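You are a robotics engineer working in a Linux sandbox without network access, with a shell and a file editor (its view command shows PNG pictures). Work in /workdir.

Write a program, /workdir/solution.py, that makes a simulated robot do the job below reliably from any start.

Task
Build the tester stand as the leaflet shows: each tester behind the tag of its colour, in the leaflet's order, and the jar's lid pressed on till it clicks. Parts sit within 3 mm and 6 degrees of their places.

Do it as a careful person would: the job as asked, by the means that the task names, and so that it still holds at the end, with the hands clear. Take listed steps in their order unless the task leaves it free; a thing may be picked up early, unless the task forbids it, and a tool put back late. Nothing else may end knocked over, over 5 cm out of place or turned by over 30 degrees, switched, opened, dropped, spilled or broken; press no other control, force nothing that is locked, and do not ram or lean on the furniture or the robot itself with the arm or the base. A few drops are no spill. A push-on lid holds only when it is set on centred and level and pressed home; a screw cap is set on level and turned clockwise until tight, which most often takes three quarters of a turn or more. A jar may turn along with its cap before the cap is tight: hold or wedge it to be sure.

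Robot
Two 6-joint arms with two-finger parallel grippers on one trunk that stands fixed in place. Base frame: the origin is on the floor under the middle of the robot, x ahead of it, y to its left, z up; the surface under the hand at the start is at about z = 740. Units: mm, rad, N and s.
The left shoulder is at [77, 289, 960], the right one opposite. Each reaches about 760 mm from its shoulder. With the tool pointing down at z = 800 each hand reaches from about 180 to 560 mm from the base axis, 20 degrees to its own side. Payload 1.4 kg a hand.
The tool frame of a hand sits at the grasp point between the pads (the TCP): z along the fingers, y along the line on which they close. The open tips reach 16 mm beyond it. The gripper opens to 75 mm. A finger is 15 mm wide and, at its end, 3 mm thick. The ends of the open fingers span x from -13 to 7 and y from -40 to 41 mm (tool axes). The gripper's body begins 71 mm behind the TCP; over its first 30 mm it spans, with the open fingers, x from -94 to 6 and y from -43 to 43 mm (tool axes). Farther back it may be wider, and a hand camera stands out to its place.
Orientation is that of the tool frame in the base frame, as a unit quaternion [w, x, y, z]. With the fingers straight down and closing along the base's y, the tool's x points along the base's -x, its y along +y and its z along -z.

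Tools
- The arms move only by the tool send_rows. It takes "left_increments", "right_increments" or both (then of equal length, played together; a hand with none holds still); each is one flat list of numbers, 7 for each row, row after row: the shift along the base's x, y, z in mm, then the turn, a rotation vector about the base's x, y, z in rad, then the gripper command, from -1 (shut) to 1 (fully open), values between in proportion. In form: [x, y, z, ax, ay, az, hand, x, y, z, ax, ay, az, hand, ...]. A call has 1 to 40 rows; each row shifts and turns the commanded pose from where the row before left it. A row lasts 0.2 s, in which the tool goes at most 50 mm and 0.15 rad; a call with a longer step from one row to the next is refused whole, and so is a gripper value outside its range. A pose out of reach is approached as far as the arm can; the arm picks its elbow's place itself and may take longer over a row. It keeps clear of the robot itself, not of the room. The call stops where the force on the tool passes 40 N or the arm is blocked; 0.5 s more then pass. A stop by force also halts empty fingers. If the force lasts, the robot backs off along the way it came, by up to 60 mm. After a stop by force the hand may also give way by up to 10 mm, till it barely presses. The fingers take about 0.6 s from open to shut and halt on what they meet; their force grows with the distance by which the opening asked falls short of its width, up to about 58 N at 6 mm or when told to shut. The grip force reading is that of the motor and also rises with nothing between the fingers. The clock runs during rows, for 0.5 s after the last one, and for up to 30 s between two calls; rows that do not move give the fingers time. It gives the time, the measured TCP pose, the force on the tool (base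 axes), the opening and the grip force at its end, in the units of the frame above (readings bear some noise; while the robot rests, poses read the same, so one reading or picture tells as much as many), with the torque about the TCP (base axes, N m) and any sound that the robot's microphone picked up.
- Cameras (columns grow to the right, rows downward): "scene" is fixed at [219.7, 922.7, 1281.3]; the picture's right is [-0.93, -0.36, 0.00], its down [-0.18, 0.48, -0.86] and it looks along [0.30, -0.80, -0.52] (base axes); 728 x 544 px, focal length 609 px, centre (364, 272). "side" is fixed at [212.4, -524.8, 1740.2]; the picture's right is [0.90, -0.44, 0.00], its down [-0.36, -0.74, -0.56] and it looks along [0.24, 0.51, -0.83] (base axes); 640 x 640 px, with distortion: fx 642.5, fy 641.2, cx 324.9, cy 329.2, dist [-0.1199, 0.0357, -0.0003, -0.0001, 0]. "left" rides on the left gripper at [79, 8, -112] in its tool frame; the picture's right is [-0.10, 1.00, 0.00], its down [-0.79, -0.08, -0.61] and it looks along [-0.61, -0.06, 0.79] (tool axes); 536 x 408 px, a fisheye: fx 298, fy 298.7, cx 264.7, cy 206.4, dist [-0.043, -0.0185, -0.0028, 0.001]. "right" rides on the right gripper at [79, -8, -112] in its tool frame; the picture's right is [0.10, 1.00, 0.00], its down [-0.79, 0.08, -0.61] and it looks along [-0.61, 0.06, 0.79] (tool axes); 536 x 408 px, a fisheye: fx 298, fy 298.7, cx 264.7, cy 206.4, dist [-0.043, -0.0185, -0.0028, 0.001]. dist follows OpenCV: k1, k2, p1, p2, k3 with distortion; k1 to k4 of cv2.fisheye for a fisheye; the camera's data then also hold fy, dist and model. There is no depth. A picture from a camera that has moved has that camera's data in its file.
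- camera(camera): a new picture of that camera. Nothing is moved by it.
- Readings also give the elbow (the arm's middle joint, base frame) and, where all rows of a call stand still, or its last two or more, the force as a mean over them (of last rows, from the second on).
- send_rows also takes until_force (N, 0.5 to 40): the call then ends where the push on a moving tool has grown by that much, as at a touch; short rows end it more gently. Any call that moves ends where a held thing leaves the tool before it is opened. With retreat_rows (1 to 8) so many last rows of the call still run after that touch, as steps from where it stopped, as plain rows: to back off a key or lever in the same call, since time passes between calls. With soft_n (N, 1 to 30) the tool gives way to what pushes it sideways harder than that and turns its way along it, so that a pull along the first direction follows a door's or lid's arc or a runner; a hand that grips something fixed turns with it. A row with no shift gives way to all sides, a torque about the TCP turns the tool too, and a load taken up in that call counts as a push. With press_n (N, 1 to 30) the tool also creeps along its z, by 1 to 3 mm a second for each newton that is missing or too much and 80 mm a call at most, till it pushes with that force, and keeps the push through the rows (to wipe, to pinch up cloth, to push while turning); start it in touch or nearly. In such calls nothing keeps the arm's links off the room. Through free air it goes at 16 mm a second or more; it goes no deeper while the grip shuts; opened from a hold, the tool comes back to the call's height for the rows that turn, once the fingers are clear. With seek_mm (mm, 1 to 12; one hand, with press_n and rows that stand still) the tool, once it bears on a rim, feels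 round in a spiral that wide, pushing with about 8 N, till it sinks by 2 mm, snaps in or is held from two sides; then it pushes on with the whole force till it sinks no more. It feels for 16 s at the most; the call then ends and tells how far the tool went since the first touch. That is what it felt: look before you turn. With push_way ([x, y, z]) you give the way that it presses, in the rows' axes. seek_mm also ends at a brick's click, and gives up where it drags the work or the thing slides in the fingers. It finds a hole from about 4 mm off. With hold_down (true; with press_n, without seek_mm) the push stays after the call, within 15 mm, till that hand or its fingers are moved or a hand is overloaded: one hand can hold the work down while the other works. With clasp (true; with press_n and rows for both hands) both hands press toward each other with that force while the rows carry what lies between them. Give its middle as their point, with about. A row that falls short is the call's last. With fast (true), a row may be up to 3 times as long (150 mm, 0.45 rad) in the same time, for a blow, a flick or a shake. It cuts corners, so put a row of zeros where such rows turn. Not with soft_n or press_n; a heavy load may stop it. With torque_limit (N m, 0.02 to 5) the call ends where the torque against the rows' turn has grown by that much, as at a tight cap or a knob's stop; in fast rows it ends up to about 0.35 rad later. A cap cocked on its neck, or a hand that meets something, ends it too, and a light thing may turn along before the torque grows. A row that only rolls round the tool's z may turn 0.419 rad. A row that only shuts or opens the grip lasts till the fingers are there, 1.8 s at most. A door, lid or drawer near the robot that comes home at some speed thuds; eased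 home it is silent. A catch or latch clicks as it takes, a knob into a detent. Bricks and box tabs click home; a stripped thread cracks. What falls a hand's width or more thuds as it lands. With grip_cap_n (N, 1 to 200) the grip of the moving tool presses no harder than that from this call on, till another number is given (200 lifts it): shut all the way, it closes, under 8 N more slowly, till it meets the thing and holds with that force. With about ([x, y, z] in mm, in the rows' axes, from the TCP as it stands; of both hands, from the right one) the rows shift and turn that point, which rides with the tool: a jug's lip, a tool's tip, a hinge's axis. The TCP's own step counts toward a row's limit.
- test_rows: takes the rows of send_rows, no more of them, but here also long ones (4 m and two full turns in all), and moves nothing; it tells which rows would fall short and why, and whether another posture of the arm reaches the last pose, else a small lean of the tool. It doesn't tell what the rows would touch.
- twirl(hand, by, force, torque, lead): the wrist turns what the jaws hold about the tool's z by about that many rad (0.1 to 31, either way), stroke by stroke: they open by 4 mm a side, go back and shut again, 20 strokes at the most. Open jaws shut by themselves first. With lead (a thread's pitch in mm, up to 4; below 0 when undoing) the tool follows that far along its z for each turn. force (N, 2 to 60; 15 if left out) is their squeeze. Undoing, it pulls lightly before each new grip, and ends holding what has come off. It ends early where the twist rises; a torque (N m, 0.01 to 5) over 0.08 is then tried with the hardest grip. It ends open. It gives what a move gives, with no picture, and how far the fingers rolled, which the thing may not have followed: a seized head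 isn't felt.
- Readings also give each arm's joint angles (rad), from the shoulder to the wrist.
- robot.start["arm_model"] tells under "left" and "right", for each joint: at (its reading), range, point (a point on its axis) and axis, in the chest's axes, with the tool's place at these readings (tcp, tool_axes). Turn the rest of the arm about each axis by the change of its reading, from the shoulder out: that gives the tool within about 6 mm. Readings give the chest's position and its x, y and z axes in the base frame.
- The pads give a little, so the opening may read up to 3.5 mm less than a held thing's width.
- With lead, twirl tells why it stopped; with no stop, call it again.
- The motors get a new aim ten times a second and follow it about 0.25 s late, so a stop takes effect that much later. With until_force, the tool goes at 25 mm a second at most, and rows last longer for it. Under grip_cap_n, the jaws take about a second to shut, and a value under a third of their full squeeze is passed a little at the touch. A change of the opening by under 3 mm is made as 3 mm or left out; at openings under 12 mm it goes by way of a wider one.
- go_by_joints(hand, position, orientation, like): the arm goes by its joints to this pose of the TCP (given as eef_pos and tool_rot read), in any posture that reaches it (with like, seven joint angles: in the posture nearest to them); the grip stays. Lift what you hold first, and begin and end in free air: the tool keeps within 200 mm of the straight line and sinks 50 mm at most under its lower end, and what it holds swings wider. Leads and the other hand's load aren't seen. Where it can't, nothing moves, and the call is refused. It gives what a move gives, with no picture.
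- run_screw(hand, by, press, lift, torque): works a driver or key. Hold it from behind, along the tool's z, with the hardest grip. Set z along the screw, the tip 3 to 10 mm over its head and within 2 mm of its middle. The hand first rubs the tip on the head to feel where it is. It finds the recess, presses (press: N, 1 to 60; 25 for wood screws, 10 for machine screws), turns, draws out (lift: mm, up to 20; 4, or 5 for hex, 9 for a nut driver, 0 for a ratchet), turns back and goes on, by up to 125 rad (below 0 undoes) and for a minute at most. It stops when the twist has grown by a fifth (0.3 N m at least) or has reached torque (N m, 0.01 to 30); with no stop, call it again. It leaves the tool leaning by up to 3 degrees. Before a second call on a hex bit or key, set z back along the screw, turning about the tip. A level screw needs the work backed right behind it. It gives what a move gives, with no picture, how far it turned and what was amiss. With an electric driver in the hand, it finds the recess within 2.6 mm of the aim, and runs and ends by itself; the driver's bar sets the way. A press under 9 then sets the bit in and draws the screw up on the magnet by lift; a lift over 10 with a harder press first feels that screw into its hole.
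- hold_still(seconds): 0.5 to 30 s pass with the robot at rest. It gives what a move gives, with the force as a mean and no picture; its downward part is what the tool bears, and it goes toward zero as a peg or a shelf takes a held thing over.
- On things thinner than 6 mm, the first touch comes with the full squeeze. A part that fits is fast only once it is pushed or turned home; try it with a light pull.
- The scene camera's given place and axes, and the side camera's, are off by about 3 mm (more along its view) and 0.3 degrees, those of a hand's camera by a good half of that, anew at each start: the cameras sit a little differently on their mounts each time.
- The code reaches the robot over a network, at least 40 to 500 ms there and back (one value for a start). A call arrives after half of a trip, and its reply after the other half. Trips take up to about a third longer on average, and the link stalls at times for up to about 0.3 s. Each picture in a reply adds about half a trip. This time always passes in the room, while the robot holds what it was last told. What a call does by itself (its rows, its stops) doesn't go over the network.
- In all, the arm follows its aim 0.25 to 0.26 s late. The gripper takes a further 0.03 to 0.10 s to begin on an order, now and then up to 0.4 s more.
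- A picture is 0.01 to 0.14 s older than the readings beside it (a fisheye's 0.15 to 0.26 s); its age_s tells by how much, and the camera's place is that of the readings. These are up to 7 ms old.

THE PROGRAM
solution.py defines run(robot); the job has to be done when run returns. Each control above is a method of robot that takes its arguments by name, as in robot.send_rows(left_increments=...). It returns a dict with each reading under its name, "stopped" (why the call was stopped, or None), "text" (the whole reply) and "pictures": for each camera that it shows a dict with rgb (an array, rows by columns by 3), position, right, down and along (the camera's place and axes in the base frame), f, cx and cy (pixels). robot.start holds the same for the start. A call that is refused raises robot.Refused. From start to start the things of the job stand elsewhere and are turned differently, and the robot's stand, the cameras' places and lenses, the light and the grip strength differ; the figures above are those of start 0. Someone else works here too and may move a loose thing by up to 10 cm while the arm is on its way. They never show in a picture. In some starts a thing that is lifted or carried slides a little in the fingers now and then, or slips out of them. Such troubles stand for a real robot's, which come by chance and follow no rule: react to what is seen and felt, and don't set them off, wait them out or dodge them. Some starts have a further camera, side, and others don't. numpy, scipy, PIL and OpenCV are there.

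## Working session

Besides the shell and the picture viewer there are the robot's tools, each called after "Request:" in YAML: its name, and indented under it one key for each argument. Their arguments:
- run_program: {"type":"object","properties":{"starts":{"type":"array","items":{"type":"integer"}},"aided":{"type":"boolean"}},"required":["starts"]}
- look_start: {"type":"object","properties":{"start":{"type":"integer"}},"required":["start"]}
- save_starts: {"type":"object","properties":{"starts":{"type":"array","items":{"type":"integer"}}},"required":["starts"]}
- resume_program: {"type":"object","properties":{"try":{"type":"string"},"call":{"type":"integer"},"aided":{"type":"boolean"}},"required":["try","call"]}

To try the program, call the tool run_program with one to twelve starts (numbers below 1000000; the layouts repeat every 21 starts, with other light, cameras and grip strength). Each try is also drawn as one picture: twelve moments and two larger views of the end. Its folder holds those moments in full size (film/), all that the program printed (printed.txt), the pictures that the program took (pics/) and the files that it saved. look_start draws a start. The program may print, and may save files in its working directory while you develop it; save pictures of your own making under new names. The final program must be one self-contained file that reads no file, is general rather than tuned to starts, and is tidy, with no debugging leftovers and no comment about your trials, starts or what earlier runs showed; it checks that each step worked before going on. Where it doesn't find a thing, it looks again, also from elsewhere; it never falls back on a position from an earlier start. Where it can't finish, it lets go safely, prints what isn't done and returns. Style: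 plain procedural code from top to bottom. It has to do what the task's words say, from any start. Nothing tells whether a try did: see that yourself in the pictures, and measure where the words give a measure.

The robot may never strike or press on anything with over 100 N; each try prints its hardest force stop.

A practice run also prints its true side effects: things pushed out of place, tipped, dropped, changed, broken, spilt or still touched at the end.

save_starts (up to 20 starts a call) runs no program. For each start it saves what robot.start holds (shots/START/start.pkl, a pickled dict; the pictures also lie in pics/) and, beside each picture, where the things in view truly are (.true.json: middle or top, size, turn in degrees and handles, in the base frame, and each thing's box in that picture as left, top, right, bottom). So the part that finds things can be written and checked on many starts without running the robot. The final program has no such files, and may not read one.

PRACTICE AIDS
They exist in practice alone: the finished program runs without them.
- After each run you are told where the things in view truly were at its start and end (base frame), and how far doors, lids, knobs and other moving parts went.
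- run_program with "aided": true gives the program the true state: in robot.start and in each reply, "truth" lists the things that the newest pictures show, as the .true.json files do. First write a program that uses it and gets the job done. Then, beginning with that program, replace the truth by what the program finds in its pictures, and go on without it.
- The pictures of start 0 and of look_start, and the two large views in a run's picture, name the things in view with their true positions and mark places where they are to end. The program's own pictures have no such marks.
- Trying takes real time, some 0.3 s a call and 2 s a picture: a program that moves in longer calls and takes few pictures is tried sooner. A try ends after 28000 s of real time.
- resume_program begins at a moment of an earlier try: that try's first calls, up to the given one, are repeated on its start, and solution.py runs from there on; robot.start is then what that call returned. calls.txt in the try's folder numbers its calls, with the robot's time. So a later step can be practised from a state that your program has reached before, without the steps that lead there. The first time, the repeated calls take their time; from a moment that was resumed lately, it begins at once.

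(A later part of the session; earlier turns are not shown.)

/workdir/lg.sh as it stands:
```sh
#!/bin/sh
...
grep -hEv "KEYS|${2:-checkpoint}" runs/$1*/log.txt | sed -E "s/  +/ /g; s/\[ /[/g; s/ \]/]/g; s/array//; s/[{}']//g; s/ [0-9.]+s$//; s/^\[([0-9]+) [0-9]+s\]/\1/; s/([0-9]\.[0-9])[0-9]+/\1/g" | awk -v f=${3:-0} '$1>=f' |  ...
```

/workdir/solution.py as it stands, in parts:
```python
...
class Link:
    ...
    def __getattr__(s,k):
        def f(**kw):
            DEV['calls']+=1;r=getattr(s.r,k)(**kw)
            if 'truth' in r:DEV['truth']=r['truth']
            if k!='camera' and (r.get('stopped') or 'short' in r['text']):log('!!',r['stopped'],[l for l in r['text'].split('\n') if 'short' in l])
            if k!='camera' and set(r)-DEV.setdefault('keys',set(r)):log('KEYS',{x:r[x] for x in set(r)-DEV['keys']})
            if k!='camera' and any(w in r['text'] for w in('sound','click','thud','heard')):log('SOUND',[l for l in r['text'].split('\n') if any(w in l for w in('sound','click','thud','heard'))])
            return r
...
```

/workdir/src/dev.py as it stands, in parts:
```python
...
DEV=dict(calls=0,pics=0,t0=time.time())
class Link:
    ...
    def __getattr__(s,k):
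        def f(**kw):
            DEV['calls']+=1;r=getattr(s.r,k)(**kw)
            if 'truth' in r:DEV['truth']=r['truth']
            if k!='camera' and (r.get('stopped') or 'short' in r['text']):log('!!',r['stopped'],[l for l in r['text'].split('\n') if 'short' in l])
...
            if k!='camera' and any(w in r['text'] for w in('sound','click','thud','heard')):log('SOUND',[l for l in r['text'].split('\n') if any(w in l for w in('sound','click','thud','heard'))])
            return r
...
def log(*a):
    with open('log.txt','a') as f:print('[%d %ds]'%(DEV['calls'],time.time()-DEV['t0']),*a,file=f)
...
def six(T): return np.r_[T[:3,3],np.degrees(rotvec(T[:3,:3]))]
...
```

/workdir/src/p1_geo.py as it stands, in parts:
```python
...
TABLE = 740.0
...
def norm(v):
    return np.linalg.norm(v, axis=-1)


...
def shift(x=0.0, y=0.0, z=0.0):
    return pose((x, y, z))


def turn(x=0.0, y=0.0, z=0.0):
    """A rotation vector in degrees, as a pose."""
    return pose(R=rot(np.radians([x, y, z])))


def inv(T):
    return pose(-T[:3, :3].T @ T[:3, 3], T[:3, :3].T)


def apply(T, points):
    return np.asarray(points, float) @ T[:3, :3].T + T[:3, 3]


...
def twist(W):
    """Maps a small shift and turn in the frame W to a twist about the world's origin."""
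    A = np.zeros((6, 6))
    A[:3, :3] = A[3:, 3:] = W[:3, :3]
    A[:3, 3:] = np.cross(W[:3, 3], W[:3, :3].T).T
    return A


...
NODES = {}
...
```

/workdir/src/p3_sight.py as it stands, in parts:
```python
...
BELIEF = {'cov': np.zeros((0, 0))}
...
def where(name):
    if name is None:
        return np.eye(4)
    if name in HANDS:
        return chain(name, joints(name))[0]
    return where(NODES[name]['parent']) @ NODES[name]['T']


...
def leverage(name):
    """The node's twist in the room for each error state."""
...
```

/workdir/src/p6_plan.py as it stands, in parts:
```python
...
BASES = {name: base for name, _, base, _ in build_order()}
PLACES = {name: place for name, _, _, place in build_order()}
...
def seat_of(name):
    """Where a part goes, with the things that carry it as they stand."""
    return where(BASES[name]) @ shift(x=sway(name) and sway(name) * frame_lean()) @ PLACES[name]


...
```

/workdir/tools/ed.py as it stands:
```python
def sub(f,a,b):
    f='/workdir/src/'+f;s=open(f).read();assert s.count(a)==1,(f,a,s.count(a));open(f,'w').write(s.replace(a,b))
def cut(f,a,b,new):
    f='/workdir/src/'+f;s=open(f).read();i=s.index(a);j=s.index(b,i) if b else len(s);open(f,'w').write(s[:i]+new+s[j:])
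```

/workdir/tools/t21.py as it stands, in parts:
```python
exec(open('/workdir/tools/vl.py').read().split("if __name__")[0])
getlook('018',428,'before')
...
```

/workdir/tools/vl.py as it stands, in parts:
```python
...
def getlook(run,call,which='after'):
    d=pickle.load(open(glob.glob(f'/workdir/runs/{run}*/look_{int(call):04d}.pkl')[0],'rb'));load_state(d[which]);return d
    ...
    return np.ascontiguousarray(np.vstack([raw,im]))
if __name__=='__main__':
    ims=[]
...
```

```bash
cd /workdir; ls runs | tail -2; ./lg.sh 020 "checkpoint|look|guess|watch" | head -150
```

```text
020_start10
020_start5
runs/020_start10/log.txt:[10 21s] KEYS "left joints allow a turn about the tools z of": [2.443, -1.571]
runs/020_start10/log.txt:[15 51s] KEYS "left joints allow a turn about the tools z of": [1.047, -3.142]
runs/020_start10/log.txt:[17 65s] KEYS "left joints allow a turn about the tools z of": [1.396, -2.793]
runs/020_start10/log.txt:[19 78s] KEYS "left joints allow a turn about the tools z of": [2.443, -1.571]
runs/020_start10/log.txt:[21 91s] KEYS "left joints allow a turn about the tools z of": [1.396, -2.793]
runs/020_start10/log.txt:[23 102s] KEYS "left joints allow a turn about the tools z of": [2.443, -1.745]
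runs/020_start10/log.txt:[24 113s] FOUND pl 3/0 | le 2/0 | ri 3/0 | st 2/0 | st 3/0 | cup l [78, 66] | jar r [-41, -64] | lid r [57, -54]
runs/020_start10/log.txt:[24 115s] STROKE left 0 100 [482.72 115.42 -2.14] [408.91 156.06 -16.13]
runs/020_start10/log.txt:[26 119s] KEYS "left joints allow a turn about the tools z of": [1.047, -3.142]
runs/020_start10/log.txt:[28 121s] KEYS right_mean force: [1.35, -0.5, 0.87], left_mean force: [-0.38, 0.39, 0.09], "left joints allow a turn about the tools z of": [1.04
runs/020_start10/log.txt:[29 122s] KEYS "left joints allow a turn about the tools z of": [1.047, -3.142]
runs/020_start10/log.txt:[31 123s] KEYS "left joints allow a turn about the tools z of": [1.047, -3.142]
runs/020_start10/log.txt:[32 123s] KEYS "left joints allow a turn about the tools z of": [1.047, -3.142]
runs/020_start10/log.txt:[33 123s] KEYS right_mean force: [1.32, -0.32, 0.51], left_mean force: [-0.29, 0.66, 0.1], "left joints allow a turn about the tools z of": [1.04
runs/020_start10/log.txt:[33 123s] shut [0.35 -0.39 -0.41 -0.03 0.16 0.27] 15.5
runs/020_start10/log.txt:[34 125s] KEYS "left joints allow a turn about the tools z of": [0.698, -3.491]
runs/020_start10/log.txt:[35 126s] KEYS right_mean force: [0.84, -0.12, 0.85], left_mean force: [-0.38, -0.14, 0.76], "left joints allow a turn about the tools z of": [0.
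runs/020_start10/log.txt:[36 126s] KEYS right_mean force: [1.48, -0.05, 0.47], left_mean force: [0.04, 0.51, 0.16], "left joints allow a turn about the tools z of": [0.69
runs/020_start10/log.txt:[37 127s] KEYS "left joints allow a turn about the tools z of": [0.698, -3.491]
runs/020_start10/log.txt:[38 128s] friction 14.633982629197828
runs/020_start10/log.txt:[38 130s] STROKE left 2 50 [401.98 160.68 -16.51] [405.36 126.48 -25.97]
runs/020_start10/log.txt:[39 133s] KEYS "left joints allow a turn about the tools z of": [1.047, -0.349]
runs/020_start10/log.txt:[41 135s] KEYS "left joints allow a turn about the tools z of": [1.222, -0.349]
runs/020_start10/log.txt:[43 136s] KEYS "left joints allow a turn about the tools z of": [1.222, -0.349]
runs/020_start10/log.txt:[44 136s] KEYS "left joints allow a turn about the tools z of": [1.222, -0.349]
runs/020_start10/log.txt:[45 136s] KEYS "left joints allow a turn about the tools z of": [1.222, -0.349]
runs/020_start10/log.txt:[46 136s] KEYS "left joints allow a turn about the tools z of": [1.396, -0.349]
runs/020_start10/log.txt:[47 137s] KEYS right_mean force: [0.99, -0.01, 0.73], left_mean force: [-0.96, -0.36, -0.24], "left joints allow a turn about the tools z of": [1
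runs/020_start10/log.txt:[47 137s] shut [1.3 0.19 -1.15 -0.14 -0.05 0.15] 15.5
runs/020_start10/log.txt:[48 138s] KEYS "left joints allow a turn about the tools z of": [0.524, -0.524]
runs/020_start10/log.txt:[49 139s] KEYS right_mean force: [0.72, -0.48, 0.29], left_mean force: [-1.12, 0.37, -0.06], "left joints allow a turn about the tools z of": [0.
runs/020_start10/log.txt:[50 139s] KEYS right_mean force: [0.78, -0.48, 0.13], left_mean force: [-1.23, 0.9, 0.12], "left joints allow a turn about the tools z of": [0.52
runs/020_start10/log.txt:[51 140s] KEYS "left joints allow a turn about the tools z of": [0.349, -0.524]
runs/020_start10/log.txt:[52 141s] friction 14.327615113727752
runs/020_start10/log.txt:[52 143s] STROKE right 2 50 [405.81 125.48 -27.26] [388.48 100.33 -37.58]
runs/020_start10/log.txt:[53 144s] KEYS "left joints allow a turn about the tools z of": [1.745, -2.443]
runs/020_start10/log.txt:[56 148s] KEYS left_mean force: [2.34, 0.57, 0.64], right_mean force: [1.1, 1.01, 0.11]
runs/020_start10/log.txt:[63 150s] KEYS left_mean force: [1.13, -0.05, 0.43], right_mean force: [-2.02, -1.21, -0.3]
runs/020_start10/log.txt:[63 150s] shut [1.93 -0.5 -0.8 -0.37 0.42 0.21] 15.5
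runs/020_start10/log.txt:[65 152s] KEYS left_mean force: [1.03, 0.06, 0.12], right_mean force: [-1.51, -0.76, 0.3]
runs/020_start10/log.txt:[66 153s] KEYS left_mean force: [0.75, 0.53, 0.27], right_mean force: [-0.18, -0.05, 0.41]
runs/020_start10/log.txt:[68 154s] friction 14.543215625823773
runs/020_start10/log.txt:[68 156s] PICK side 1 [9.77 9.8 9.86] [0. 50. 108.] 50.0
runs/020_start10/log.txt:[69 158s] KEYS "left joints allow a turn about the tools z of": [1.745, -2.269]
runs/020_start10/log.txt:[71 159s] KEYS right_mean force: [1.37, 1.23, -0.65], left_mean force: [-0.09, -0.39, -0.24], "left joints allow a turn about the tools z of": [1
runs/020_start10/log.txt:[72 159s] KEYS "left joints allow a turn about the tools z of": [1.745, -2.269]
runs/020_start10/log.txt:[74 161s] KEYS "left joints allow a turn about the tools z of": [1.745, -2.269]
runs/020_start10/log.txt:[75 161s] KEYS "left joints allow a turn about the tools z of": [1.745, -2.269]
runs/020_start10/log.txt:[76 162s] KEYS right_mean force: [1.28, 0.99, -0.59], left_mean force: [-0.76, -0.27, -0.09], "left joints allow a turn about the tools z of": [1
runs/020_start10/log.txt:[76 162s] shut [1.04 -0.57 -1.12 -0.11 0.38 0.12] 19.2
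runs/020_start10/log.txt:[77 163s] KEYS "left joints allow a turn about the tools z of": [1.745, -2.269]
runs/020_start10/log.txt:[79 164s] KEYS left_mean force: [0.46, -0.41, -1.72], right_mean force: [0.54, 0.63, 0.18]
runs/020_start10/log.txt:[80 167s] KEYS "left joints allow a turn about the tools z of": [1.92, -2.269]
runs/020_start10/log.txt:[82 169s] KEYS "left joints allow a turn about the tools z of": [1.745, -2.269]
runs/020_start10/log.txt:[85 171s] KEYS "left joints allow a turn about the tools z of": [1.745, -2.269]
runs/020_start10/log.txt:[86 172s] KEYS "left joints allow a turn about the tools z of": [1.745, -2.269]
runs/020_start10/log.txt:[87 172s] KEYS "left joints allow a turn about the tools z of": [1.92, -2.269]
runs/020_start10/log.txt:[87 172s] aimed [0.05 -0.42 -0.27 0.11 0.04 -0.12]
runs/020_start10/log.txt:[88 174s] KEYS "left joints allow a turn about the tools z of": [1.745, -2.269]
runs/020_start10/log.txt:[88 174s] pressed [0.54 -0.33 -1.13 0.04 0.51 -0.16] -1.1
runs/020_start10/log.txt:[89 174s] KEYS "left joints allow a turn about the tools z of": [1.745, -2.269]
runs/020_start10/log.txt:[90 175s] KEYS right_mean force: [0.31, 0.42, -0.14], left_mean force: [-1.02, 0.44, 0.19], "left joints allow a turn about the tools z of": [1.7
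runs/020_start10/log.txt:[90 175s] relaxed [1.25 -0.03 -0.46 -0.05 -0.02 -0.13]
runs/020_start10/log.txt:[91 176s] KEYS right_mean force: [0.36, 0.53, -0.24], left_mean force: [-1.2, 0.42, -0.1], "left joints allow a turn about the tools z of": [1.74
runs/020_start10/log.txt:[92 176s] KEYS "left joints allow a turn about the tools z of": [1.745, -2.269]
runs/020_start10/log.txt:[94 178s] DONE side 1 [0.89 0.16 -0.24 -0.09 -0.62 -0.38] lean -0.3 (([-0.27, 0.82, 0. , -0.]), 0)
runs/020_start10/log.txt:[94 179s] PICK side 2 [8.74 9.81 9.77] [0. 50. 108.] 60.0
runs/020_start10/log.txt:[95 180s] KEYS "left joints allow a turn about the tools z of": [1.745, -2.269]
runs/020_start10/log.txt:[97 181s] KEYS "left joints allow a turn about the tools z of": [1.745, -2.269]
runs/020_start10/log.txt:[99 182s] KEYS "left joints allow a turn about the tools z of": [1.745, -2.269]
runs/020_start10/log.txt:[100 182s] KEYS "left joints allow a turn about the tools z of": [1.745, -2.269]
runs/020_start10/log.txt:[101 183s] KEYS "left joints allow a turn about the tools z of": [1.745, -2.269]
runs/020_start10/log.txt:[102 183s] KEYS "left joints allow a turn about the tools z of": [1.745, -2.269]
runs/020_start10/log.txt:[103 184s] KEYS right_mean force: [0.51, 0.26, -0.04], left_mean force: [0.79, 0.25, 0.06], "left joints allow a turn about the tools z of": [1.7
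runs/020_start10/log.txt:[103 184s] shut [-0.27 0.01 -0.92 0.05 -0.02 0.06] 19.2
runs/020_start10/log.txt:[104 185s] KEYS "left joints allow a turn about the tools z of": [1.745, -2.269]
runs/020_start10/log.txt:[105 187s] KEYS "left joints allow a turn about the tools z of": [1.745, -2.443]
runs/020_start10/log.txt:[107 189s] KEYS "left joints allow a turn about the tools z of": [1.745, -2.443]
runs/020_start10/log.txt:[110 193s] KEYS "left joints allow a turn about the tools z of": [1.745, -2.443]
runs/020_start10/log.txt:[110 193s] aimed [0.81 0.09 0.47 -0.06 -0.12 -0.]
runs/020_start10/log.txt:[111 195s] KEYS "left joints allow a turn about the tools z of": [1.745, -2.618]
runs/020_start10/log.txt:[111 195s] pressed [-0.94 -0.01 -0.4 0.02 0.07 0.16] -0.4
runs/020_start10/log.txt:[112 195s] KEYS "left joints allow a turn about the tools z of": [1.745, -2.443]
runs/020_start10/log.txt:[113 196s] KEYS right_mean force: [0.04, -0.05, -0.08], left_mean force: [0.78, -0.3, -0.79], "left joints allow a turn about the tools z of": [1
runs/020_start10/log.txt:[113 196s] relaxed [0.25 0.52 0.36 -0.03 -0.06 0.11]
runs/020_start10/log.txt:[114 196s] KEYS right_mean force: [0.18, -0.08, -0.43], left_mean force: [0.24, -0.22, -1.15], "left joints allow a turn about the tools z of": [
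runs/020_start10/log.txt:[115 197s] KEYS "left joints allow a turn about the tools z of": [1.571, -2.618]
runs/020_start10/log.txt:[117 199s] DONE side 2 [-0.16 0.41 0.02 0.06 -0.11 0.02] lean -0.1 (([0.34, -0.41, 0. , 0.]), 0)
runs/020_start10/log.txt:[117 199s] PICK step 1 [7.67 5.68 9.95] [0. 0. 19.] 15.0
runs/020_start10/log.txt:[118 201s] KEYS "left joints allow a turn about the tools z of": [0.175, -0.698]
runs/020_start10/log.txt:[120 203s] KEYS right_mean force: [0.12, 0.4, -0.14], left_mean force: [1.88, 0.2, -0.03], "left joints allow a turn about the tools z of": [0.17
runs/020_start10/log.txt:[121 203s] KEYS "left joints allow a turn about the tools z of": [0.175, -1.047]
runs/020_start10/log.txt:[123 205s] KEYS "left joints allow a turn about the tools z of": [0.175, -1.047]
runs/020_start10/log.txt:[124 205s] KEYS "left joints allow a turn about the tools z of": [0.175, -1.047]
runs/020_start10/log.txt:[125 206s] KEYS "left joints allow a turn about the tools z of": [0.175, -1.047]
runs/020_start10/log.txt:[126 206s] KEYS "left joints allow a turn about the tools z of": [0.175, -1.222]
runs/020_start10/log.txt:[127 207s] KEYS right_mean force: [0.23, 0.12, 0.1], left_mean force: [-0.1, -0.09, -0.07], "left joints allow a turn about the tools z of": [0.1
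runs/020_start10/log.txt:[127 207s] shut [0.6 0.22 -0.87 0.01 0.04 0.] 47.4
runs/020_start10/log.txt:[128 208s] KEYS "left joints allow a turn about the tools z of": [0.175, -0.873]
runs/020_start10/log.txt:[130 212s] KEYS "left joints allow a turn about the tools z of": [1.92, -2.269]
runs/020_start10/log.txt:[132 214s] KEYS "left joints allow a turn about the tools z of": [1.92, -2.269]
runs/020_start10/log.txt:[135 217s] KEYS "left joints allow a turn about the tools z of": [1.92, -2.269]
runs/020_start10/log.txt:[136 217s] KEYS "left joints allow a turn about the tools z of": [1.92, -2.269]
runs/020_start10/log.txt:[137 218s] KEYS "left joints allow a turn about the tools z of": [1.92, -2.269]
runs/020_start10/log.txt:[137 218s] aimed [0.76 0.1 0.41 0.03 -0.1 -0.01]
runs/020_start10/log.txt:[138 220s] KEYS "left joints allow a turn about the tools z of": [1.92, -2.269]
runs/020_start10/log.txt:[138 220s] pressed [0.42 -0.03 6.55 -0.18 0.18 0.11] 7.0
runs/020_start10/log.txt:[139 222s] KEYS "left joints allow a turn about the tools z of": [1.92, -2.269]
runs/020_start10/log.txt:[139 222s] wiggled [2.01 -1.5 1.53 -0.18 -0.19 -0.04] 2.0
runs/020_start10/log.txt:[140 223s] KEYS "left joints allow a turn about the tools z of": [1.92, -2.269]
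runs/020_start10/log.txt:[141 223s] KEYS right_mean force: [0.64, 1.0, -0.09], left_mean force: [-0.3, -0.19, -0.4], "left joints allow a turn about the tools z of": [1.9
runs/020_start10/log.txt:[141 223s] relaxed [0.66 -0.49 2.04 -0.27 -0.22 -0.06]
runs/020_start10/log.txt:[142 224s] KEYS right_mean force: [0.45, 0.79, 0.21], left_mean force: [-0.78, 0.57, -0.34], "left joints allow a turn about the tools z of": [1.
runs/020_start10/log.txt:[143 224s] KEYS "left joints allow a turn about the tools z of": [1.92, -2.269]
runs/020_start10/log.txt:[145 227s] DONE step 1 [0.18 0.34 -0.22 -0.06 -0.03 -0.25] lean 0.2 (([0.42, -0.2 , 0. , -0.]), 0)
runs/020_start10/log.txt:[145 227s] PICK step 2 [1.99 0.01 9.88] [0. 0. 19.] 15.0
runs/020_start10/log.txt:[146 228s] KEYS "left joints allow a turn about the tools z of": [0.175, -4.014]
runs/020_start10/log.txt:[148 231s] KEYS "left joints allow a turn about the tools z of": [0.175, -4.014]
runs/020_start10/log.txt:[150 232s] KEYS "left joints allow a turn about the tools z of": [0.175, -4.014]
runs/020_start10/log.txt:[151 232s] KEYS "left joints allow a turn about the tools z of": [0.175, -4.014]
runs/020_start10/log.txt:[152 232s] KEYS "left joints allow a turn about the tools z of": [0.175, -4.014]
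runs/020_start10/log.txt:[153 233s] KEYS "left joints allow a turn about the tools z of": [0.175, -4.014]
runs/020_start10/log.txt:[154 234s] KEYS right_mean force: [0.66, 0.55, 0.16], left_mean force: [-0.19, 0.48, 1.24], "left joints allow a turn about the tools z of": [0.1
runs/020_start10/log.txt:[154 234s] shut [-0.12 -1.51 -3.82 0.25 -0.25 -0.2] 47.2
runs/020_start10/log.txt:[155 235s] KEYS "left joints allow a turn about the tools z of": [0.175, -4.014]
runs/020_start10/log.txt:[156 237s] KEYS "left joints allow a turn about the tools z of": [1.92, -2.269]
runs/020_start10/log.txt:[158 239s] KEYS "left joints allow a turn about the tools z of": [1.745, -2.269]
runs/020_start10/log.txt:[161 242s] KEYS "left joints allow a turn about the tools z of": [1.745, -2.269]
runs/020_start10/log.txt:[162 242s] KEYS "left joints allow a turn about the tools z of": [1.745, -2.269]
runs/020_start10/log.txt:[163 243s] KEYS "left joints allow a turn about the tools z of": [1.745, -2.269]
runs/020_start10/log.txt:[163 243s] aimed [0.26 0.32 0.66 0.12 -0.06 0.05]
runs/020_start10/log.txt:[164 245s] KEYS "left joints allow a turn about the tools z of": [1.745, -2.443]
runs/020_start10/log.txt:[164 245s] pressed [0.73 -0.01 -0.14 -0.25 0.04 0.11] 0.0
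runs/020_start10/log.txt:[165 246s] KEYS "left joints allow a turn about the tools z of": [1.745, -2.269]
runs/020_start10/log.txt:[166 246s] KEYS right_mean force: [0.44, 0.53, -0.51], left_mean force: [0.24, 0.18, 0.54], "left joints allow a turn about the tools z of": [1.7
runs/020_start10/log.txt:[166 246s] relaxed [0.35 -1.73 0.32 -0.03 -0.15 -0.23]
runs/020_start10/log.txt:[167 247s] KEYS right_mean force: [0.49, 0.3, -0.04], left_mean force: [-0.36, 0.03, -0.47], "left joints allow a turn about the tools z of": [1.
runs/020_start10/log.txt:[168 247s] KEYS "left joints allow a turn about the tools z of": [1.745, -2.443]
runs/020_start10/log.txt:[170 250s] DONE step 2 [-0.29 0.06 0.16 -0.52 0.09 -0.05] lean 0.1 (([0.3, -0.2, 0. , -0.]), 0)
runs/020_start10/log.txt:[170 250s] PICK board [-18.95 -17.75 -1.02] [0. 0. 48.] 0.0
runs/020_start10/log.txt:[171 251s] KEYS "left joints allow a turn about the tools z of": [0.175, -0.175]
runs/020_start10/log.txt:[176 254s] KEYS right_mean force: [0.43, 0.28, -0.49], left_mean force: [0.41, -0.06, -0.02], "left joints allow a turn about the tools z of": [0
runs/020_start10/log.txt:[177 255s] KEYS "left joints allow a turn about the tools z of": [0.349, -0.175]
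runs/020_start10/log.txt:[179 256s] KEYS "left joints allow a turn about the tools z of": [0.349, 0.0]
runs/020_start10/log.txt:[180 256s] KEYS "left joints allow a turn about the tools z of": [0.349, -0.175]
runs/020_start10/log.txt:[181 257s] KEYS "left joints allow a turn about the tools z of": [0.349, 0.0]
runs/020_start10/log.txt:[182 257s] KEYS "left joints allow a turn about the tools z of": [0.349, -0.175]
runs/020_start10/log.txt:[183 258s] KEYS right_mean force: [0.56, 0.61, 0.05], left_mean force: [-1.01, -0.3, -0.49], "left joints allow a turn about the tools z of": [0.
runs/020_start10/log.txt:[183 258s] shut [-0.8 0.17 -1.16 -4.22 0.46 0.83] 3.8
runs/020_start10/log.txt:[184 259s] KEYS "left joints allow a turn about the tools z of": [0.175, 0.0]
```

```bash
cd /workdir && python - <<'E'
exec(open('/workdir/tools/ed.py').read())
sub('dev.py',"""            if k!='camera' and set(r)-DEV.setdefault('keys',set(r)):log('KEYS',{x:r[x] for x in set(r)-DEV['keys']})\n""","""            if k!='camera':[log('KEY',x,r[x]) for x in r if not any(w in x for w in('left','right','chest')) and x not in('t','stopped','text','pictures','truth')]\n""")
E
cat > lg.sh <<'E'
#!/bin/sh
# lg.sh RUN[_startN] PATTERN-to-drop [from-call]
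grep -hEv "KEYS|${2:-checkpoint}" runs/$1*/log.txt | sed -E "s/  +/ /g; s/\[ /[/g; s/ \]/]/g; s/array//; s/[{}']//g; s/ [0-9.]+s$//; s/^\[([0-9]+) [0-9]+s\]/\1/; s/([0-9]\.[0-9])[0-9]+/\1/g" | awk -v f=${3:-0} '$1>=f' | cut -c1-150
E
./lg.sh 020_start10 "checkpoint|look|guess|watch|relaxed|aimed|shut" 183 | head -90; echo; ./lg.sh 020_start5 "checkpoint|look|guess|watch|relaxed|aimed|shut|friction" 0 | head -60
```

```text
194 pressed [-3.5 1.5 9.1 0.4 0.1 0.2] 9.4
195 wiggled [-7.3 -1.2 -1.3 -0.4 1.6 0.1] 1.8
201 DONE board [-0.2 0.8 -0.0 0.3 0.2 -0.2] lean 0.3 (([0.2, -0.2 , 0. , -0.]), 0)
201 PICK tag red [8.7 9.7 9.9] [0. 0. 28.] 50.0
223 pressed [0.3 1.3 -1.0 -0.0 -0.2 -0.1] -0.9
229 DONE tag red [0.8 1.2 -0.1 0.4 -0.3 -0.1] lean -0.0 (([1.1, 0.4, 0. , 0.]), 0)
229 PICK tag orange [8.2 9.9 9.2] [0. 0. 28.] 50.0
246 pressed [4.4 8.6 7.8 2.1 -0.6 -0.3] 8.1
247 wiggled [-1.7 7.2 8.4 2.0 -0.0 0.4] 8.5
256 pressed [5.8 8.8 7.8 2.0 -0.8 -0.8] 8.1
257 wiggled [-0.4 7.7 8.9 2.1 -0.1 0.2] 9.0
266 pressed [6.9 8.0 6.9 1.5 -0.9 -0.7] 7.3
267 wiggled [-0.8 5.8 8.6 1.5 -0.1 0.1] 8.7
269 TROUBLE the tag orange does not go in
278 pressed [6.3 8.2 7.5 2.1 -0.5 -0.7] 7.8
279 wiggled [1. 8.1 8.2 2.3 -0.0 -0.1] 8.3
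288 pressed [1.6 0.4 1.5 0.1 -0.4 0.7] 1.7
289 wiggled [-1.9 -0.4 -0.7 0.0 -0.0 0.5] -0.7
295 DONE tag orange [0.8 0.1 0.8 3.5 -2.6 0.1] lean 0.2 (([0.1, -0.4 , 0. , 0.]), 5)
295 PICK tag yellow [8.1 9.7 9.2] [0. 0. 28.] 50.0
313 pressed [6.9 7.9 5.1 1.6 -0.7 -0.6] 5.4
314 wiggled [-2.4 4.0 6.3 1.2 0.7 -0.] 6.6
323 pressed [6.7 8.4 6.7 1.8 -0.6 -0.6] 7.0
324 wiggled [-2.8 5.5 8.3 1.7 0.5 0.3] 8.6
333 pressed [2.3 2.8 5.9 0.5 -0.5 -0.0] 6.1
334 wiggled [1.5 2.9 5.8 0.8 -0.3 0.2] 6.0
336 TROUBLE the tag yellow does not go in
345 pressed [4.5 9.6 7.7 2.3 -0.2 -0.0] 7.9
346 wiggled [-0.1 8.3 8.1 2.2 0.4 -0.3] 8.4
355 pressed [6. 5.8 6.9 1.5 -0.4 -0.7] 7.1
356 wiggled [-0.6 6.8 7.4 2. 0.3 0.3] 7.6
364 pressed [6.1 9.9 8.0 2.3 -0.5 -0.6] 8.2
365 wiggled [-4.9 3.3 8.7 1.3 0.8 0.6] 9.0
367 TROUBLE the tag yellow does not go in
376 pressed [4.9 9.7 9.2 2.5 -0.4 -0.5] 9.4
377 wiggled [-1.9 10.7 9.1 2.7 0.3 0.7] 9.3
386 pressed [5.8 9.2 9.4 2.2 -0.6 -0.6] 9.7
387 wiggled [-0.6 10.0 9.4 2.4 0.3 0.1] 9.6
396 pressed [5.4 9.8 8.1 2.5 -0.5 -0.5] 8.4
397 wiggled [-1.1 9.6 7.9 2.3 0.4 0.4] 8.2
399 TROUBLE the tag yellow does not go in
408 pressed [6.2 8.0 6.5 1.8 -0.7 -0.5] 6.8
409 wiggled [-0.8 8.2 7.2 1.9 0.2 0.1] 7.4
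419 pressed [7.1 9.1 8.1 2.5 -0.7 -0.8] 8.4
420 wiggled [0.2 8.8 8.3 2.2 0.2 0.1] 8.5
429 pressed [6.1 7.4 5.8 1.7 -0.6 -0.2] 6.1
430 wiggled [-0.0 6.5 7.2 1.5 0.1 -0.1] 7.3
432 TROUBLE the tag yellow does not go in
441 pressed [7.1 7.5 5.0 1.9 -0.7 -0.5] 5.3
442 wiggled [0.3 7.1 6.0 1.9 0.3 -0.2] 6.3
449 pressed [3.7 6.1 6.9 1.5 -0.2 -0.4] 7.1
450 wiggled [-1.4 7.1 7.1 1.8 -0.0 0.7] 7.2
457 pressed [5.9 8.5 7.7 2.0 -0.7 -0.3] 8.1
458 wiggled [-0.0 7.9 8.7 2.2 -0.1 0.5] 8.8
460 TROUBLE the tag yellow does not go in
470 pressed [0.7 2.1 7.8 0.6 0.3 -0.2] 7.9
471 wiggled [0.5 2.1 7.7 0.7 0.1 -0.3] 7.8
480 pressed [0.3 2.6 7.9 0.6 -0.1 0.0] 8.0
481 wiggled [-1.2 0.5 -0.1 0.2 0.3 -0.1] -0.0
487 DONE tag yellow [0.3 1.0 0.1 0.0 0.9 -0.5] lean 0.1 (([0.9, 1.3, -0. , -0.]), 4)
487 PICK tag green [10.8 9.8 9.9] [0. 0. 28.] 30.0
505 pressed [-2.0 0.0 7.7 0.0 0.6 -0.1] 7.9
506 wiggled [0.1 0.2 7.7 0.2 0.6 -0.2] 8.0
514 pressed [-0.0 1.8 7.0 0.0 -0.2 -0.1] 7.1
515 wiggled [-0.4 0.6 -0.3 0.0 0.3 0.] -0.3
521 DONE tag green [0.3 0.6 -0.1 0.5 0.5 -0.1] lean 0.1 (([1.2, 0.4, -0. , 1.]), 0)
521 PICK tag blue [10.3 9.9 9.3] [0. 0. 28.] 30.0
540 pressed [-0.5 0.5 -1.1 -0.2 0.0 -0.0] -1.1
546 DONE tag blue [0.4 0.5 0.1 0.3 0.0 0.5] lean 0.0 (([1.2, 1.6 , -0. , 1.]), 0)
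546 PICK tag purple [10.2 9.8 9.2] [0. 0. 28.] 30.0
565 pressed [-0.8 -0.0 -0.6 -0.4 0.1 0.1] -0.6
571 DONE tag purple [0.2 -0.1 -0.2 -0.3 0.1 -0.4] lean -0.0 None
571 PICK tester red [9.4 10. 9.9] [0. 0. 64.] 50.0
590 pressed [-0.9 -0.6 -2.2 -0.2 0.0 0.1] -2.2
596 DONE tester red [0.1 1.7 -2.6 0.9 0.1 0.1] lean -0.1 (([0.0, 0.2, -2. , -7.]), 0)
596 PICK tester orange [9.4 10. 9.9] [0. 0. 64.] 50.0
617 pressed [-0.7 -4.6 -2.6 -1. 0.2 -0.0] -2.4
623 DONE tester orange [0.0 -0.7 -1.8 -1.3 0.2 -0.1] lean 0.1 (([0.6, 0.6 , -2. , -18.]), 0)
623 PICK tester yellow [9.5 10. 10.] [0. 0. 64.] 50.0
639 pressed [-0.7 -5.1 -3.6 -1.0 0.2 0.0] -3.4
645 DONE tester yellow [-0.0 -1.2 -4.9 0.1 0.1 -0.0] lean 0.1 (([-0.1, 1.1, -2. , -14.]), 0)
645 PICK tester green [11.9 10. 9.9] [0. 0. 64.] 25.0
655 TROUBLE the fingers missed the tester green
655 PICK tester green [11.9 10. 9.9] [0. 0. 64.] 25.0
666 TROUBLE the fingers missed the tester green
666 PICK tester green [11.9 10. 9.9] [0. 0. 64.] 25.0
676 TROUBLE the fingers missed the tester green
676 PICK tester green [11.9 10. 9.9] [0. 0. 64.] 25.0
685 TROUBLE the fingers missed the tester green
685 PICK tester green [11.9 10. 9.9] [0. 0. 64.] 25.0

11 FOUND pl 3/0 | le 3/0 | ri 3/0 | st 3/0 | st 2/0 | cup l [104, 49] | jar r [-40, -64] | lid r [40, -64]
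11 STROKE left 0 75 [502.5 74.8 -136.9] [455.3 82.3 -121.9]
25 STROKE left 0 150 [455.9 84.0 -121.1] [362.8 80.3 -90.6]
39 STROKE left 1 75 [356.9 83.5 -89.4] [313.4 79.8 -74.4]
53 STROKE right 2 150 [312.9 83.7 -73.9] [410.1 79.6 -44.3]
66 TROUBLE the fingers missed the plinth
66 STROKE right 2 150 [312.5 83.9 -74.1] [409.7 79.6 -44.4]
80 PICK side 1 [11.1 9.1 9.8] [0. 50. 108.] 30.0
98 pressed [0.8 0.7 -0.8 0.0 -0.0 -0.1] -0.8
104 DONE side 1 [0.4 0.3 -0.3 -0.0 -0.0 -0.1] lean -0.0 (([0.1 , 0.5, 0. , 0.]), 0)
104 PICK side 2 [10.6 9.7 9.7] [0. 50. 108.] 40.0
123 pressed [0.1 1.0 0.0 0.2 0.1 0.1] 0.3
129 DONE side 2 [0.0 0.4 -0.0 0.2 -0.1 -0.0] lean -0.1 (([-0.9, 0.1, 0. , 0.]), 0)
129 PICK step 1 [7.5 5.6 9.9] [0. 0. 19.] 15.0
151 pressed [1.1 0.3 -0.1 -0.3 0. 0.0] 0.0
157 DONE step 1 [0.6 0.9 -0.2 0.2 -0.0 -0.0] lean 0.2 (([0.4, 0.6, 0. , 0.]), 0)
157 PICK step 2 [2.0 0.1 9.8] [0. 0. 19.] 15.0
176 pressed [0.8 -0.4 -0.4 -0.4 0.0 -0.1] -0.2
182 DONE step 2 [0.0 0.4 0.2 -0.2 -0.0 -0.2] lean 0.0 (([-0.6, 0.1, 0. , -0.]), 0)
182 PICK board [9.8 8.0 9.7] [0. 0. 48.] 8.0
203 pressed [-1.2 -0.2 -1.1 -0.1 0.6 0.1] 0.1
209 DONE board [-0.2 -1.8 -0.1 -2.0 1.9 -0.2] lean -0.1 (([-0.7, 0.5, 0. , 0.]), 0)
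209 TROUBLE the board does not sit in its place
209 PICK board [11.4 9.7 9.7] [0. 0. 48.] 13.0
213 TROUBLE the board is not where it was
215 PICK board [11.3 9.6 9.7] [0. 0. 48.] 8.0
217 TROUBLE the board is not where it was
230 TROUBLE the board cannot be found
242 TROUBLE the board cannot be found
254 TROUBLE the board cannot be found
254 GAVE UP the board cannot be found
```

```bash
cd /workdir && ./lg.sh 020_start5 "checkpoint|guess" 197 | head -32; ./lg.sh 020_start5 "checkpoint|guess" 53 | head -8;  ./lg.sh 020_start10 "checkpoint|guess" 645 | head -7; S=380 python tools/vl.py 020_start5 208 209 213:board 217:board
```

```text
198 look right plinth: 0.8, left tray: 0.9, right tray: 0.9, board: 0.9
199 look left plinth: 0.9, right tray: 0.8, left tray: 0.9, board: 0.8
202 aimed [-0.1 -0.3 -1.7 -0.0 0.3 -0.1]
203 pressed [-1.2 -0.2 -1.1 -0.1 0.6 0.1] 0.1
205 relaxed [-2.1 -0.3 -0.0 0.0 0.3 0.2]
208 look right plinth: 0.8, left tray: 0.9, right tray: 0.9, board: 0.9
209 look left plinth: 0.9, right tray: 0.7, left tray: 0.8, board: 0.9
209 DONE board [-0.2 -1.8 -0.1 -2.0 1.9 -0.2] lean -0.1 (([-0.7, 0.5, 0. , 0.]), 0)
209 TROUBLE the board does not sit in its place
209 PICK board [11.4 9.7 9.7] [0. 0. 48.] 13.0
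211 look left plinth: 0.9, right tray: 0.8, left tray: 0.8, board: 0.9
213 look left plinth: 0.9, right tray: 0.8, left tray: 0.8, board: 0.3
213 TROUBLE the board is not where it was
214 look scene left tray: 0.9, plinth: 0.7, right tray: 0.8
215 look side right tray: 0.8, plinth: 0.7, left tray: 0.8
215 PICK board [11.3 9.6 9.7] [0. 0. 48.] 8.0
217 look left plinth: 0.1, right tray: 0.8, left tray: 0.6, board: 0.0
217 TROUBLE the board is not where it was
218 look scene left tray: 0.9, plinth: 0.4, right tray: 0.9
219 look side right tray: 0.8, plinth: 0.4, left tray: 0.7
219 watch left 0.2 [509.6 223.7 853.8 72.0 164.9 0.]
222 look left plinth: 0.3, left tray: 0.5, right tray: 0.8
222 watch left -0.0 [368.2 248.7 968.8 79.0 146.5 -10.4]
224 look left plinth: 0.4, right tray: 0.9, left tray: 0.8
224 watch left 0.2 [505.3 346.9 908.2 51.3 157.4 -6.7]
226 look left plinth: 0.6, left tray: 0.7, right tray: 0.3
226 watch left 0.0 [505.4 172.2 908.2 52.1 157.2 -6.8]
228 look left plinth: 0.3, right tray: 0.8, left tray: 0.5
228 watch left 0.2 [434.3 336.1 853.8 39.3 -175.6 0.]
230 look left left tray: 0.8, plinth: 0.3
230 TROUBLE the board cannot be found
231 look scene left tray: 0.9, plinth: 0.6, right tray: 0.8
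53 look left left tray: 0.9, right tray: 0.9, plinth: 1.0
53 friction 14.3
53 STROKE right 2 150 [312.9 83.7 -73.9] [410.1 79.6 -44.3]
56 look right right tray: 0.7, left tray: 0.9, plinth: 0.8
59 look right right tray: 0.7, left tray: 0.9, plinth: 0.8
64 shut [-3.4 1.2 -9.4 -0.1 -0.4 0.1] 0.0
66 TROUBLE the fingers missed the plinth
66 STROKE right 2 150 [312.5 83.9 -74.1] [409.7 79.6 -44.4]
645 look right plinth: 0.8, left tray: 0.9, tester yellow: 0.8
645 DONE tester yellow [-0.0 -1.2 -4.9 0.1 0.1 -0.0] lean 0.1 (([-0.1, 1.1, -2. , -14.]), 0)
645 PICK tester green [11.9 10. 9.9] [0. 0. 64.] 25.0
647 look right right tray: 0.8, tester green: 0.9
649 look right right tray: 0.9, tester green: 0.9
653 shut [2.4 0.1 0.5 -0. 0.3 0.0] 23.5
655 TROUBLE the fingers missed the tester green
```

View /workdir/viz/v.png

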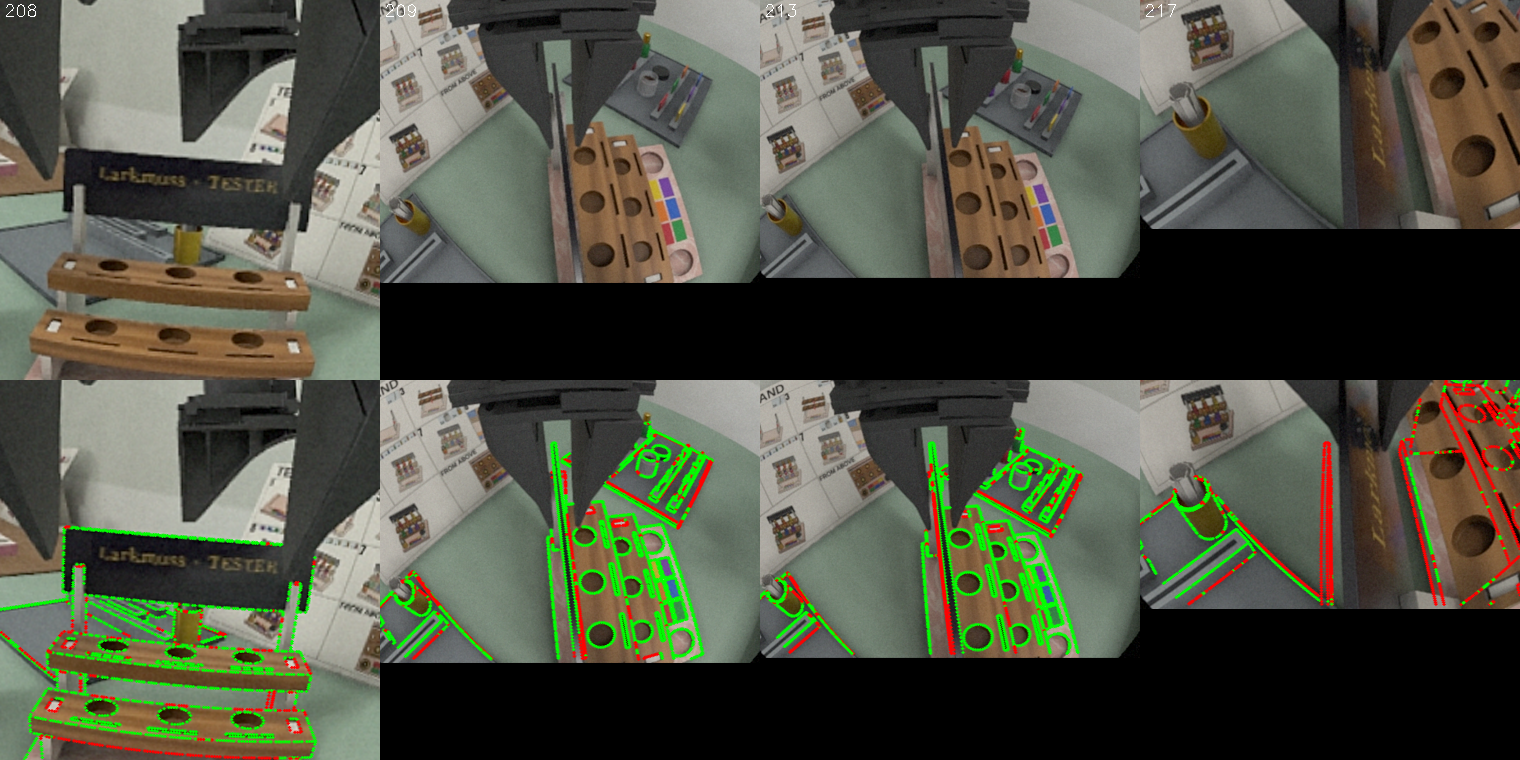

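```bash
cd /workdir && cat > tools/te.py <<'E'
# te.py RUN name call... : error of the believed pose of a part relative to the plinth (seat's axes), against the truth
exec(open('/workdir/tools/vl.py').read().split("if __name__")[0])
name=sys.argv[2].replace('_',' ')
for f in sorted(glob.glob(f'/workdir/runs/{sys.argv[1]}*/look_*.pkl')):
    c=int(f[-8:-4])
    if not int(sys.argv[3])<=c<=int(sys.argv[4]):continue
    d=getlook(sys.argv[1],c);tr=d['truth'];pl=[t for t in tr if 'plinth' in t['name']];me=[t for t in tr if all(w in t['name'] or w.isdigit() for w in name.split())]
    if not pl or not me:print(c,'-');continue
    P=shift(*pl[0]['centre'][:2],TABLE)@turn(z=pl[0]['yaw']);f=NODES[name]['shape'];mid=apply(inv(where('plinth'))@where(name),(f['low']+f['high'])/2)
    t=min(me,key=lambda t:norm(apply(inv(P),t['centre'])-mid));A=leverage(name)-leverage('plinth');A=np.linalg.inv(twist(where(name)))@A
    print(c,d['pic']['node'][7:],round(d['pic']['share'].get(name,-9),2),'belief-true',(mid-apply(inv(P),t['centre'])).round(1),'sigma',np.sqrt(np.diag(A@BELIEF['cov']@A.T))[:3].round(1),'tilt',t['tilt'],six(inv(seat_of(name))@where(name)).round(1),'base',six(NODES[BASES[name]]['T']@inv(PLACES.get(BASES[name],np.eye(4))))[:3].round(1))
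E
python tools/te.py 020_start10 tag_yellow 295 335; ./lg.sh 020_start10 "checkpoint|look" 295 | head -9; S=380 python tools/vl.py 020_start10 308::130 309::130 318::130 319::130
```

```text
295 right -9 belief-true [-0.6 -0.7 -0.3] sigma [0.3 0.4 0.2] tilt 0 [ 116.2 -196.4  -83.2    0.2   -0.1  -54.1] base [ 0.3  0.4 -0.1]
297 right 0.99 belief-true [-0.7 -0.5 -0.3] sigma [0.2 0.3 0.1] tilt 0 [ 116.2 -196.3  -83.2    0.2   -0.1  -54.1] base [ 0.2  0.4 -0. ]
299 right 0.95 belief-true [-0.6 -0.6 -0.3] sigma [0.2 0.3 0.1] tilt 0 [ 116.3 -196.4  -83.2    0.2   -0.1  -54.1] base [ 0.1  0.4 -0.1]
306 right 1.0 belief-true [0.5 0.8 0.2] sigma [0.2 0.7 0.2] tilt 14 [ -0.5  -4.5  38.8 -12.9   4.9  -0.8] base [ 0.   0.4 -0.1]
308 left 0.84 belief-true [-1.  -2.4 -4.4] sigma [2.8 1.3 1.3] tilt 13 [-3.5 -6.2  9.9 -7.5  5.7  3.5] base [ 0.   0.4 -0.1]
309 right 0.8 belief-true [ 0.4  0.9 -4.1] sigma [0.4 1.9 0.9] tilt 13 [-3.  -2.5 10.2 -4.   6.   3.4] base [ 0.   0.4 -0.1]
318 left 0.81 belief-true [ 3.5  0.2 -0. ] sigma [1.7 1.2 0.7] tilt 20 [  3.2  -1.4  21.6 -12.6   5.4  -0.5] base [-6.   0.4 -0. ]
319 right 0.83 belief-true [ 0.5 -1.5 -1.7] sigma [0.3 1.  0.4] tilt 20 [ -0.1  -3.6  20.  -14.6   6.4  -0.5] base [-6.   0.3 -0.1]
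328 left 0.8 belief-true [0.1 0.1 2.1] sigma [2.8 1.6 1. ] tilt 17 [ -3.7  -1.   21.6 -10.2   4.3  -1.1] base [-5.9  0.3 -0. ]
329 right 0.96 belief-true [ 0.4  0.6 -0.1] sigma [0.3 1.3 0.5] tilt 17 [-3.2 -0.1 19.3 -8.7  4.3 -1.5] base [-6.   0.3 -0.1]
295 DONE tag orange [0.8 0.1 0.8 3.5 -2.6 0.1] lean 0.2 (([0.1, -0.4 , 0. , 0.]), 5)
295 PICK tag yellow [8.1 9.7 9.2] [0. 0. 28.] 50.0
303 shut [-1.5 0.5 -0.2 0.0 -0.2 -0.1] 34.9
304 watch left 0.4 None
312 aimed [-0.6 0.0 0.3 0.0 -0.0 -0.0]
313 pressed [6.9 7.9 5.1 1.6 -0.7 -0.6] 5.4
314 wiggled [-2.4 4.0 6.3 1.2 0.7 -0.] 6.6
322 aimed [0.1 -0.0 -0.3 0. -0.0 -0.0]
323 pressed [6.7 8.4 6.7 1.8 -0.6 -0.6] 7.0
```

View /workdir/viz/v.png

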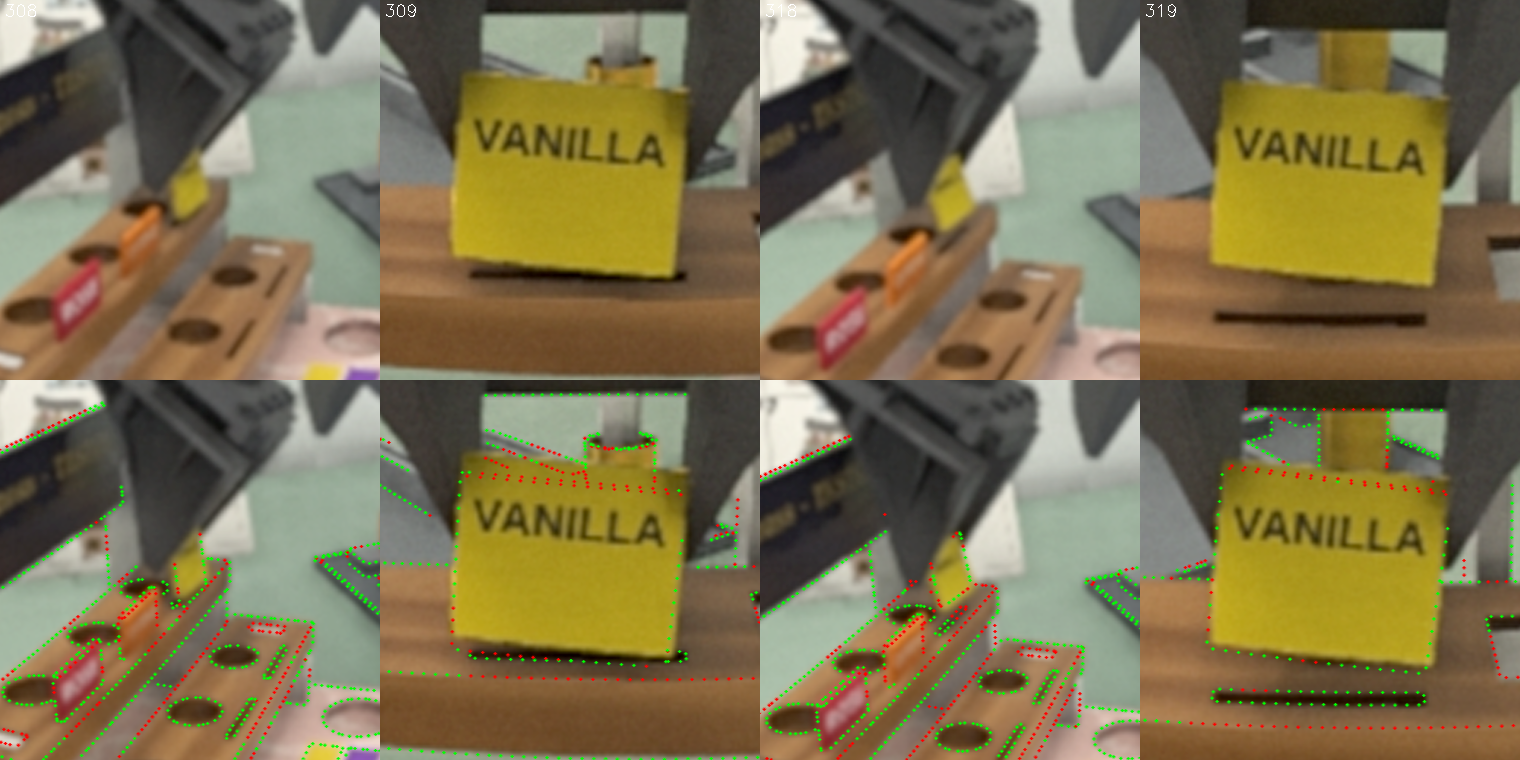

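```bash
cd /workdir && S=400 python tools/vl.py 020_start10 649::190 586::150 596::190; ./lg.sh 020_start10 "checkpoint|guess" 571 | head -14; ./lg.sh 020_start5 "checkpoint" 213 | head -22
```

```text
571 look right plinth: 0.8, left tray: 0.9, right tray: 0.5, tag purple: 0.9
571 DONE tag purple [0.2 -0.1 -0.2 -0.3 0.1 -0.4] lean -0.0 None
571 PICK tester red [9.4 10. 9.9] [0. 0. 64.] 50.0
573 look right right tray: 0.9, tester red: 0.9
576 look right right tray: 0.9, tester red: 0.9
579 shut [-1.8 1.0 -0.6 -0.0 -0.1 -0.0] 16.6
580 watch left 0.5 [242.5 285.1 999.3 47.6 127.9 -19.7]
583 look right plinth: 0.9, left tray: 0.9, tester red: 0.5
585 look left plinth: 0.8, left tray: 0.8, right tray: 0.8, tester red: 0.8
586 look right plinth: 0.9, left tray: 0.9, tester red: 0.6
589 aimed [-0.4 1.7 1.3 0.2 0.1 0.1]
590 pressed [-0.9 -0.6 -2.2 -0.2 0.0 0.1] -2.2
592 relaxed [-1.5 2.1 -0.9 0.7 -0.2 0.1]
595 look left plinth: 0.8, right tray: 0.9, left tray: 0.9, tester red: 0.7
213 look left plinth: 0.9, right tray: 0.8, left tray: 0.8, board: 0.3
213 TROUBLE the board is not where it was
214 look scene left tray: 0.9, plinth: 0.7, right tray: 0.8
214 guess board [546. 151. -160.] 0.1 117 155
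214 guess board [554. 11. 145.] 0.1 28 82
214 guess board [554. 11. -35.] 0.1 30 85
214 guess board [521. 20. 130.] -1.0 0 118
214 guess board [521. 20. -50.] -1.0 0 118
214 guess board [546. 151. 20.] 0.1 118 154
215 look side right tray: 0.8, plinth: 0.7, left tray: 0.8
215 guess board [518. 226. 136.] 0.8 97 118
215 guess board [518. 226. -44.] 0.8 96 119
215 guess board [499. 245. -44.] 0.8 92 119
215 PICK board [11.3 9.6 9.7] [0. 0. 48.] 8.0
217 look left plinth: 0.1, right tray: 0.8, left tray: 0.6, board: 0.0
217 TROUBLE the board is not where it was
218 look scene left tray: 0.9, plinth: 0.4, right tray: 0.9
218 guess board [499. 245. -44.] 0.0 121 140
218 guess board [604. 366. 100.] 0.1 119 140
218 guess board [604. 366. -80.] 0.1 114 138
218 guess board [453. 206. 135.] 0.2 119 124
218 guess board [443. 205. -44.] 0.5 123 126
```

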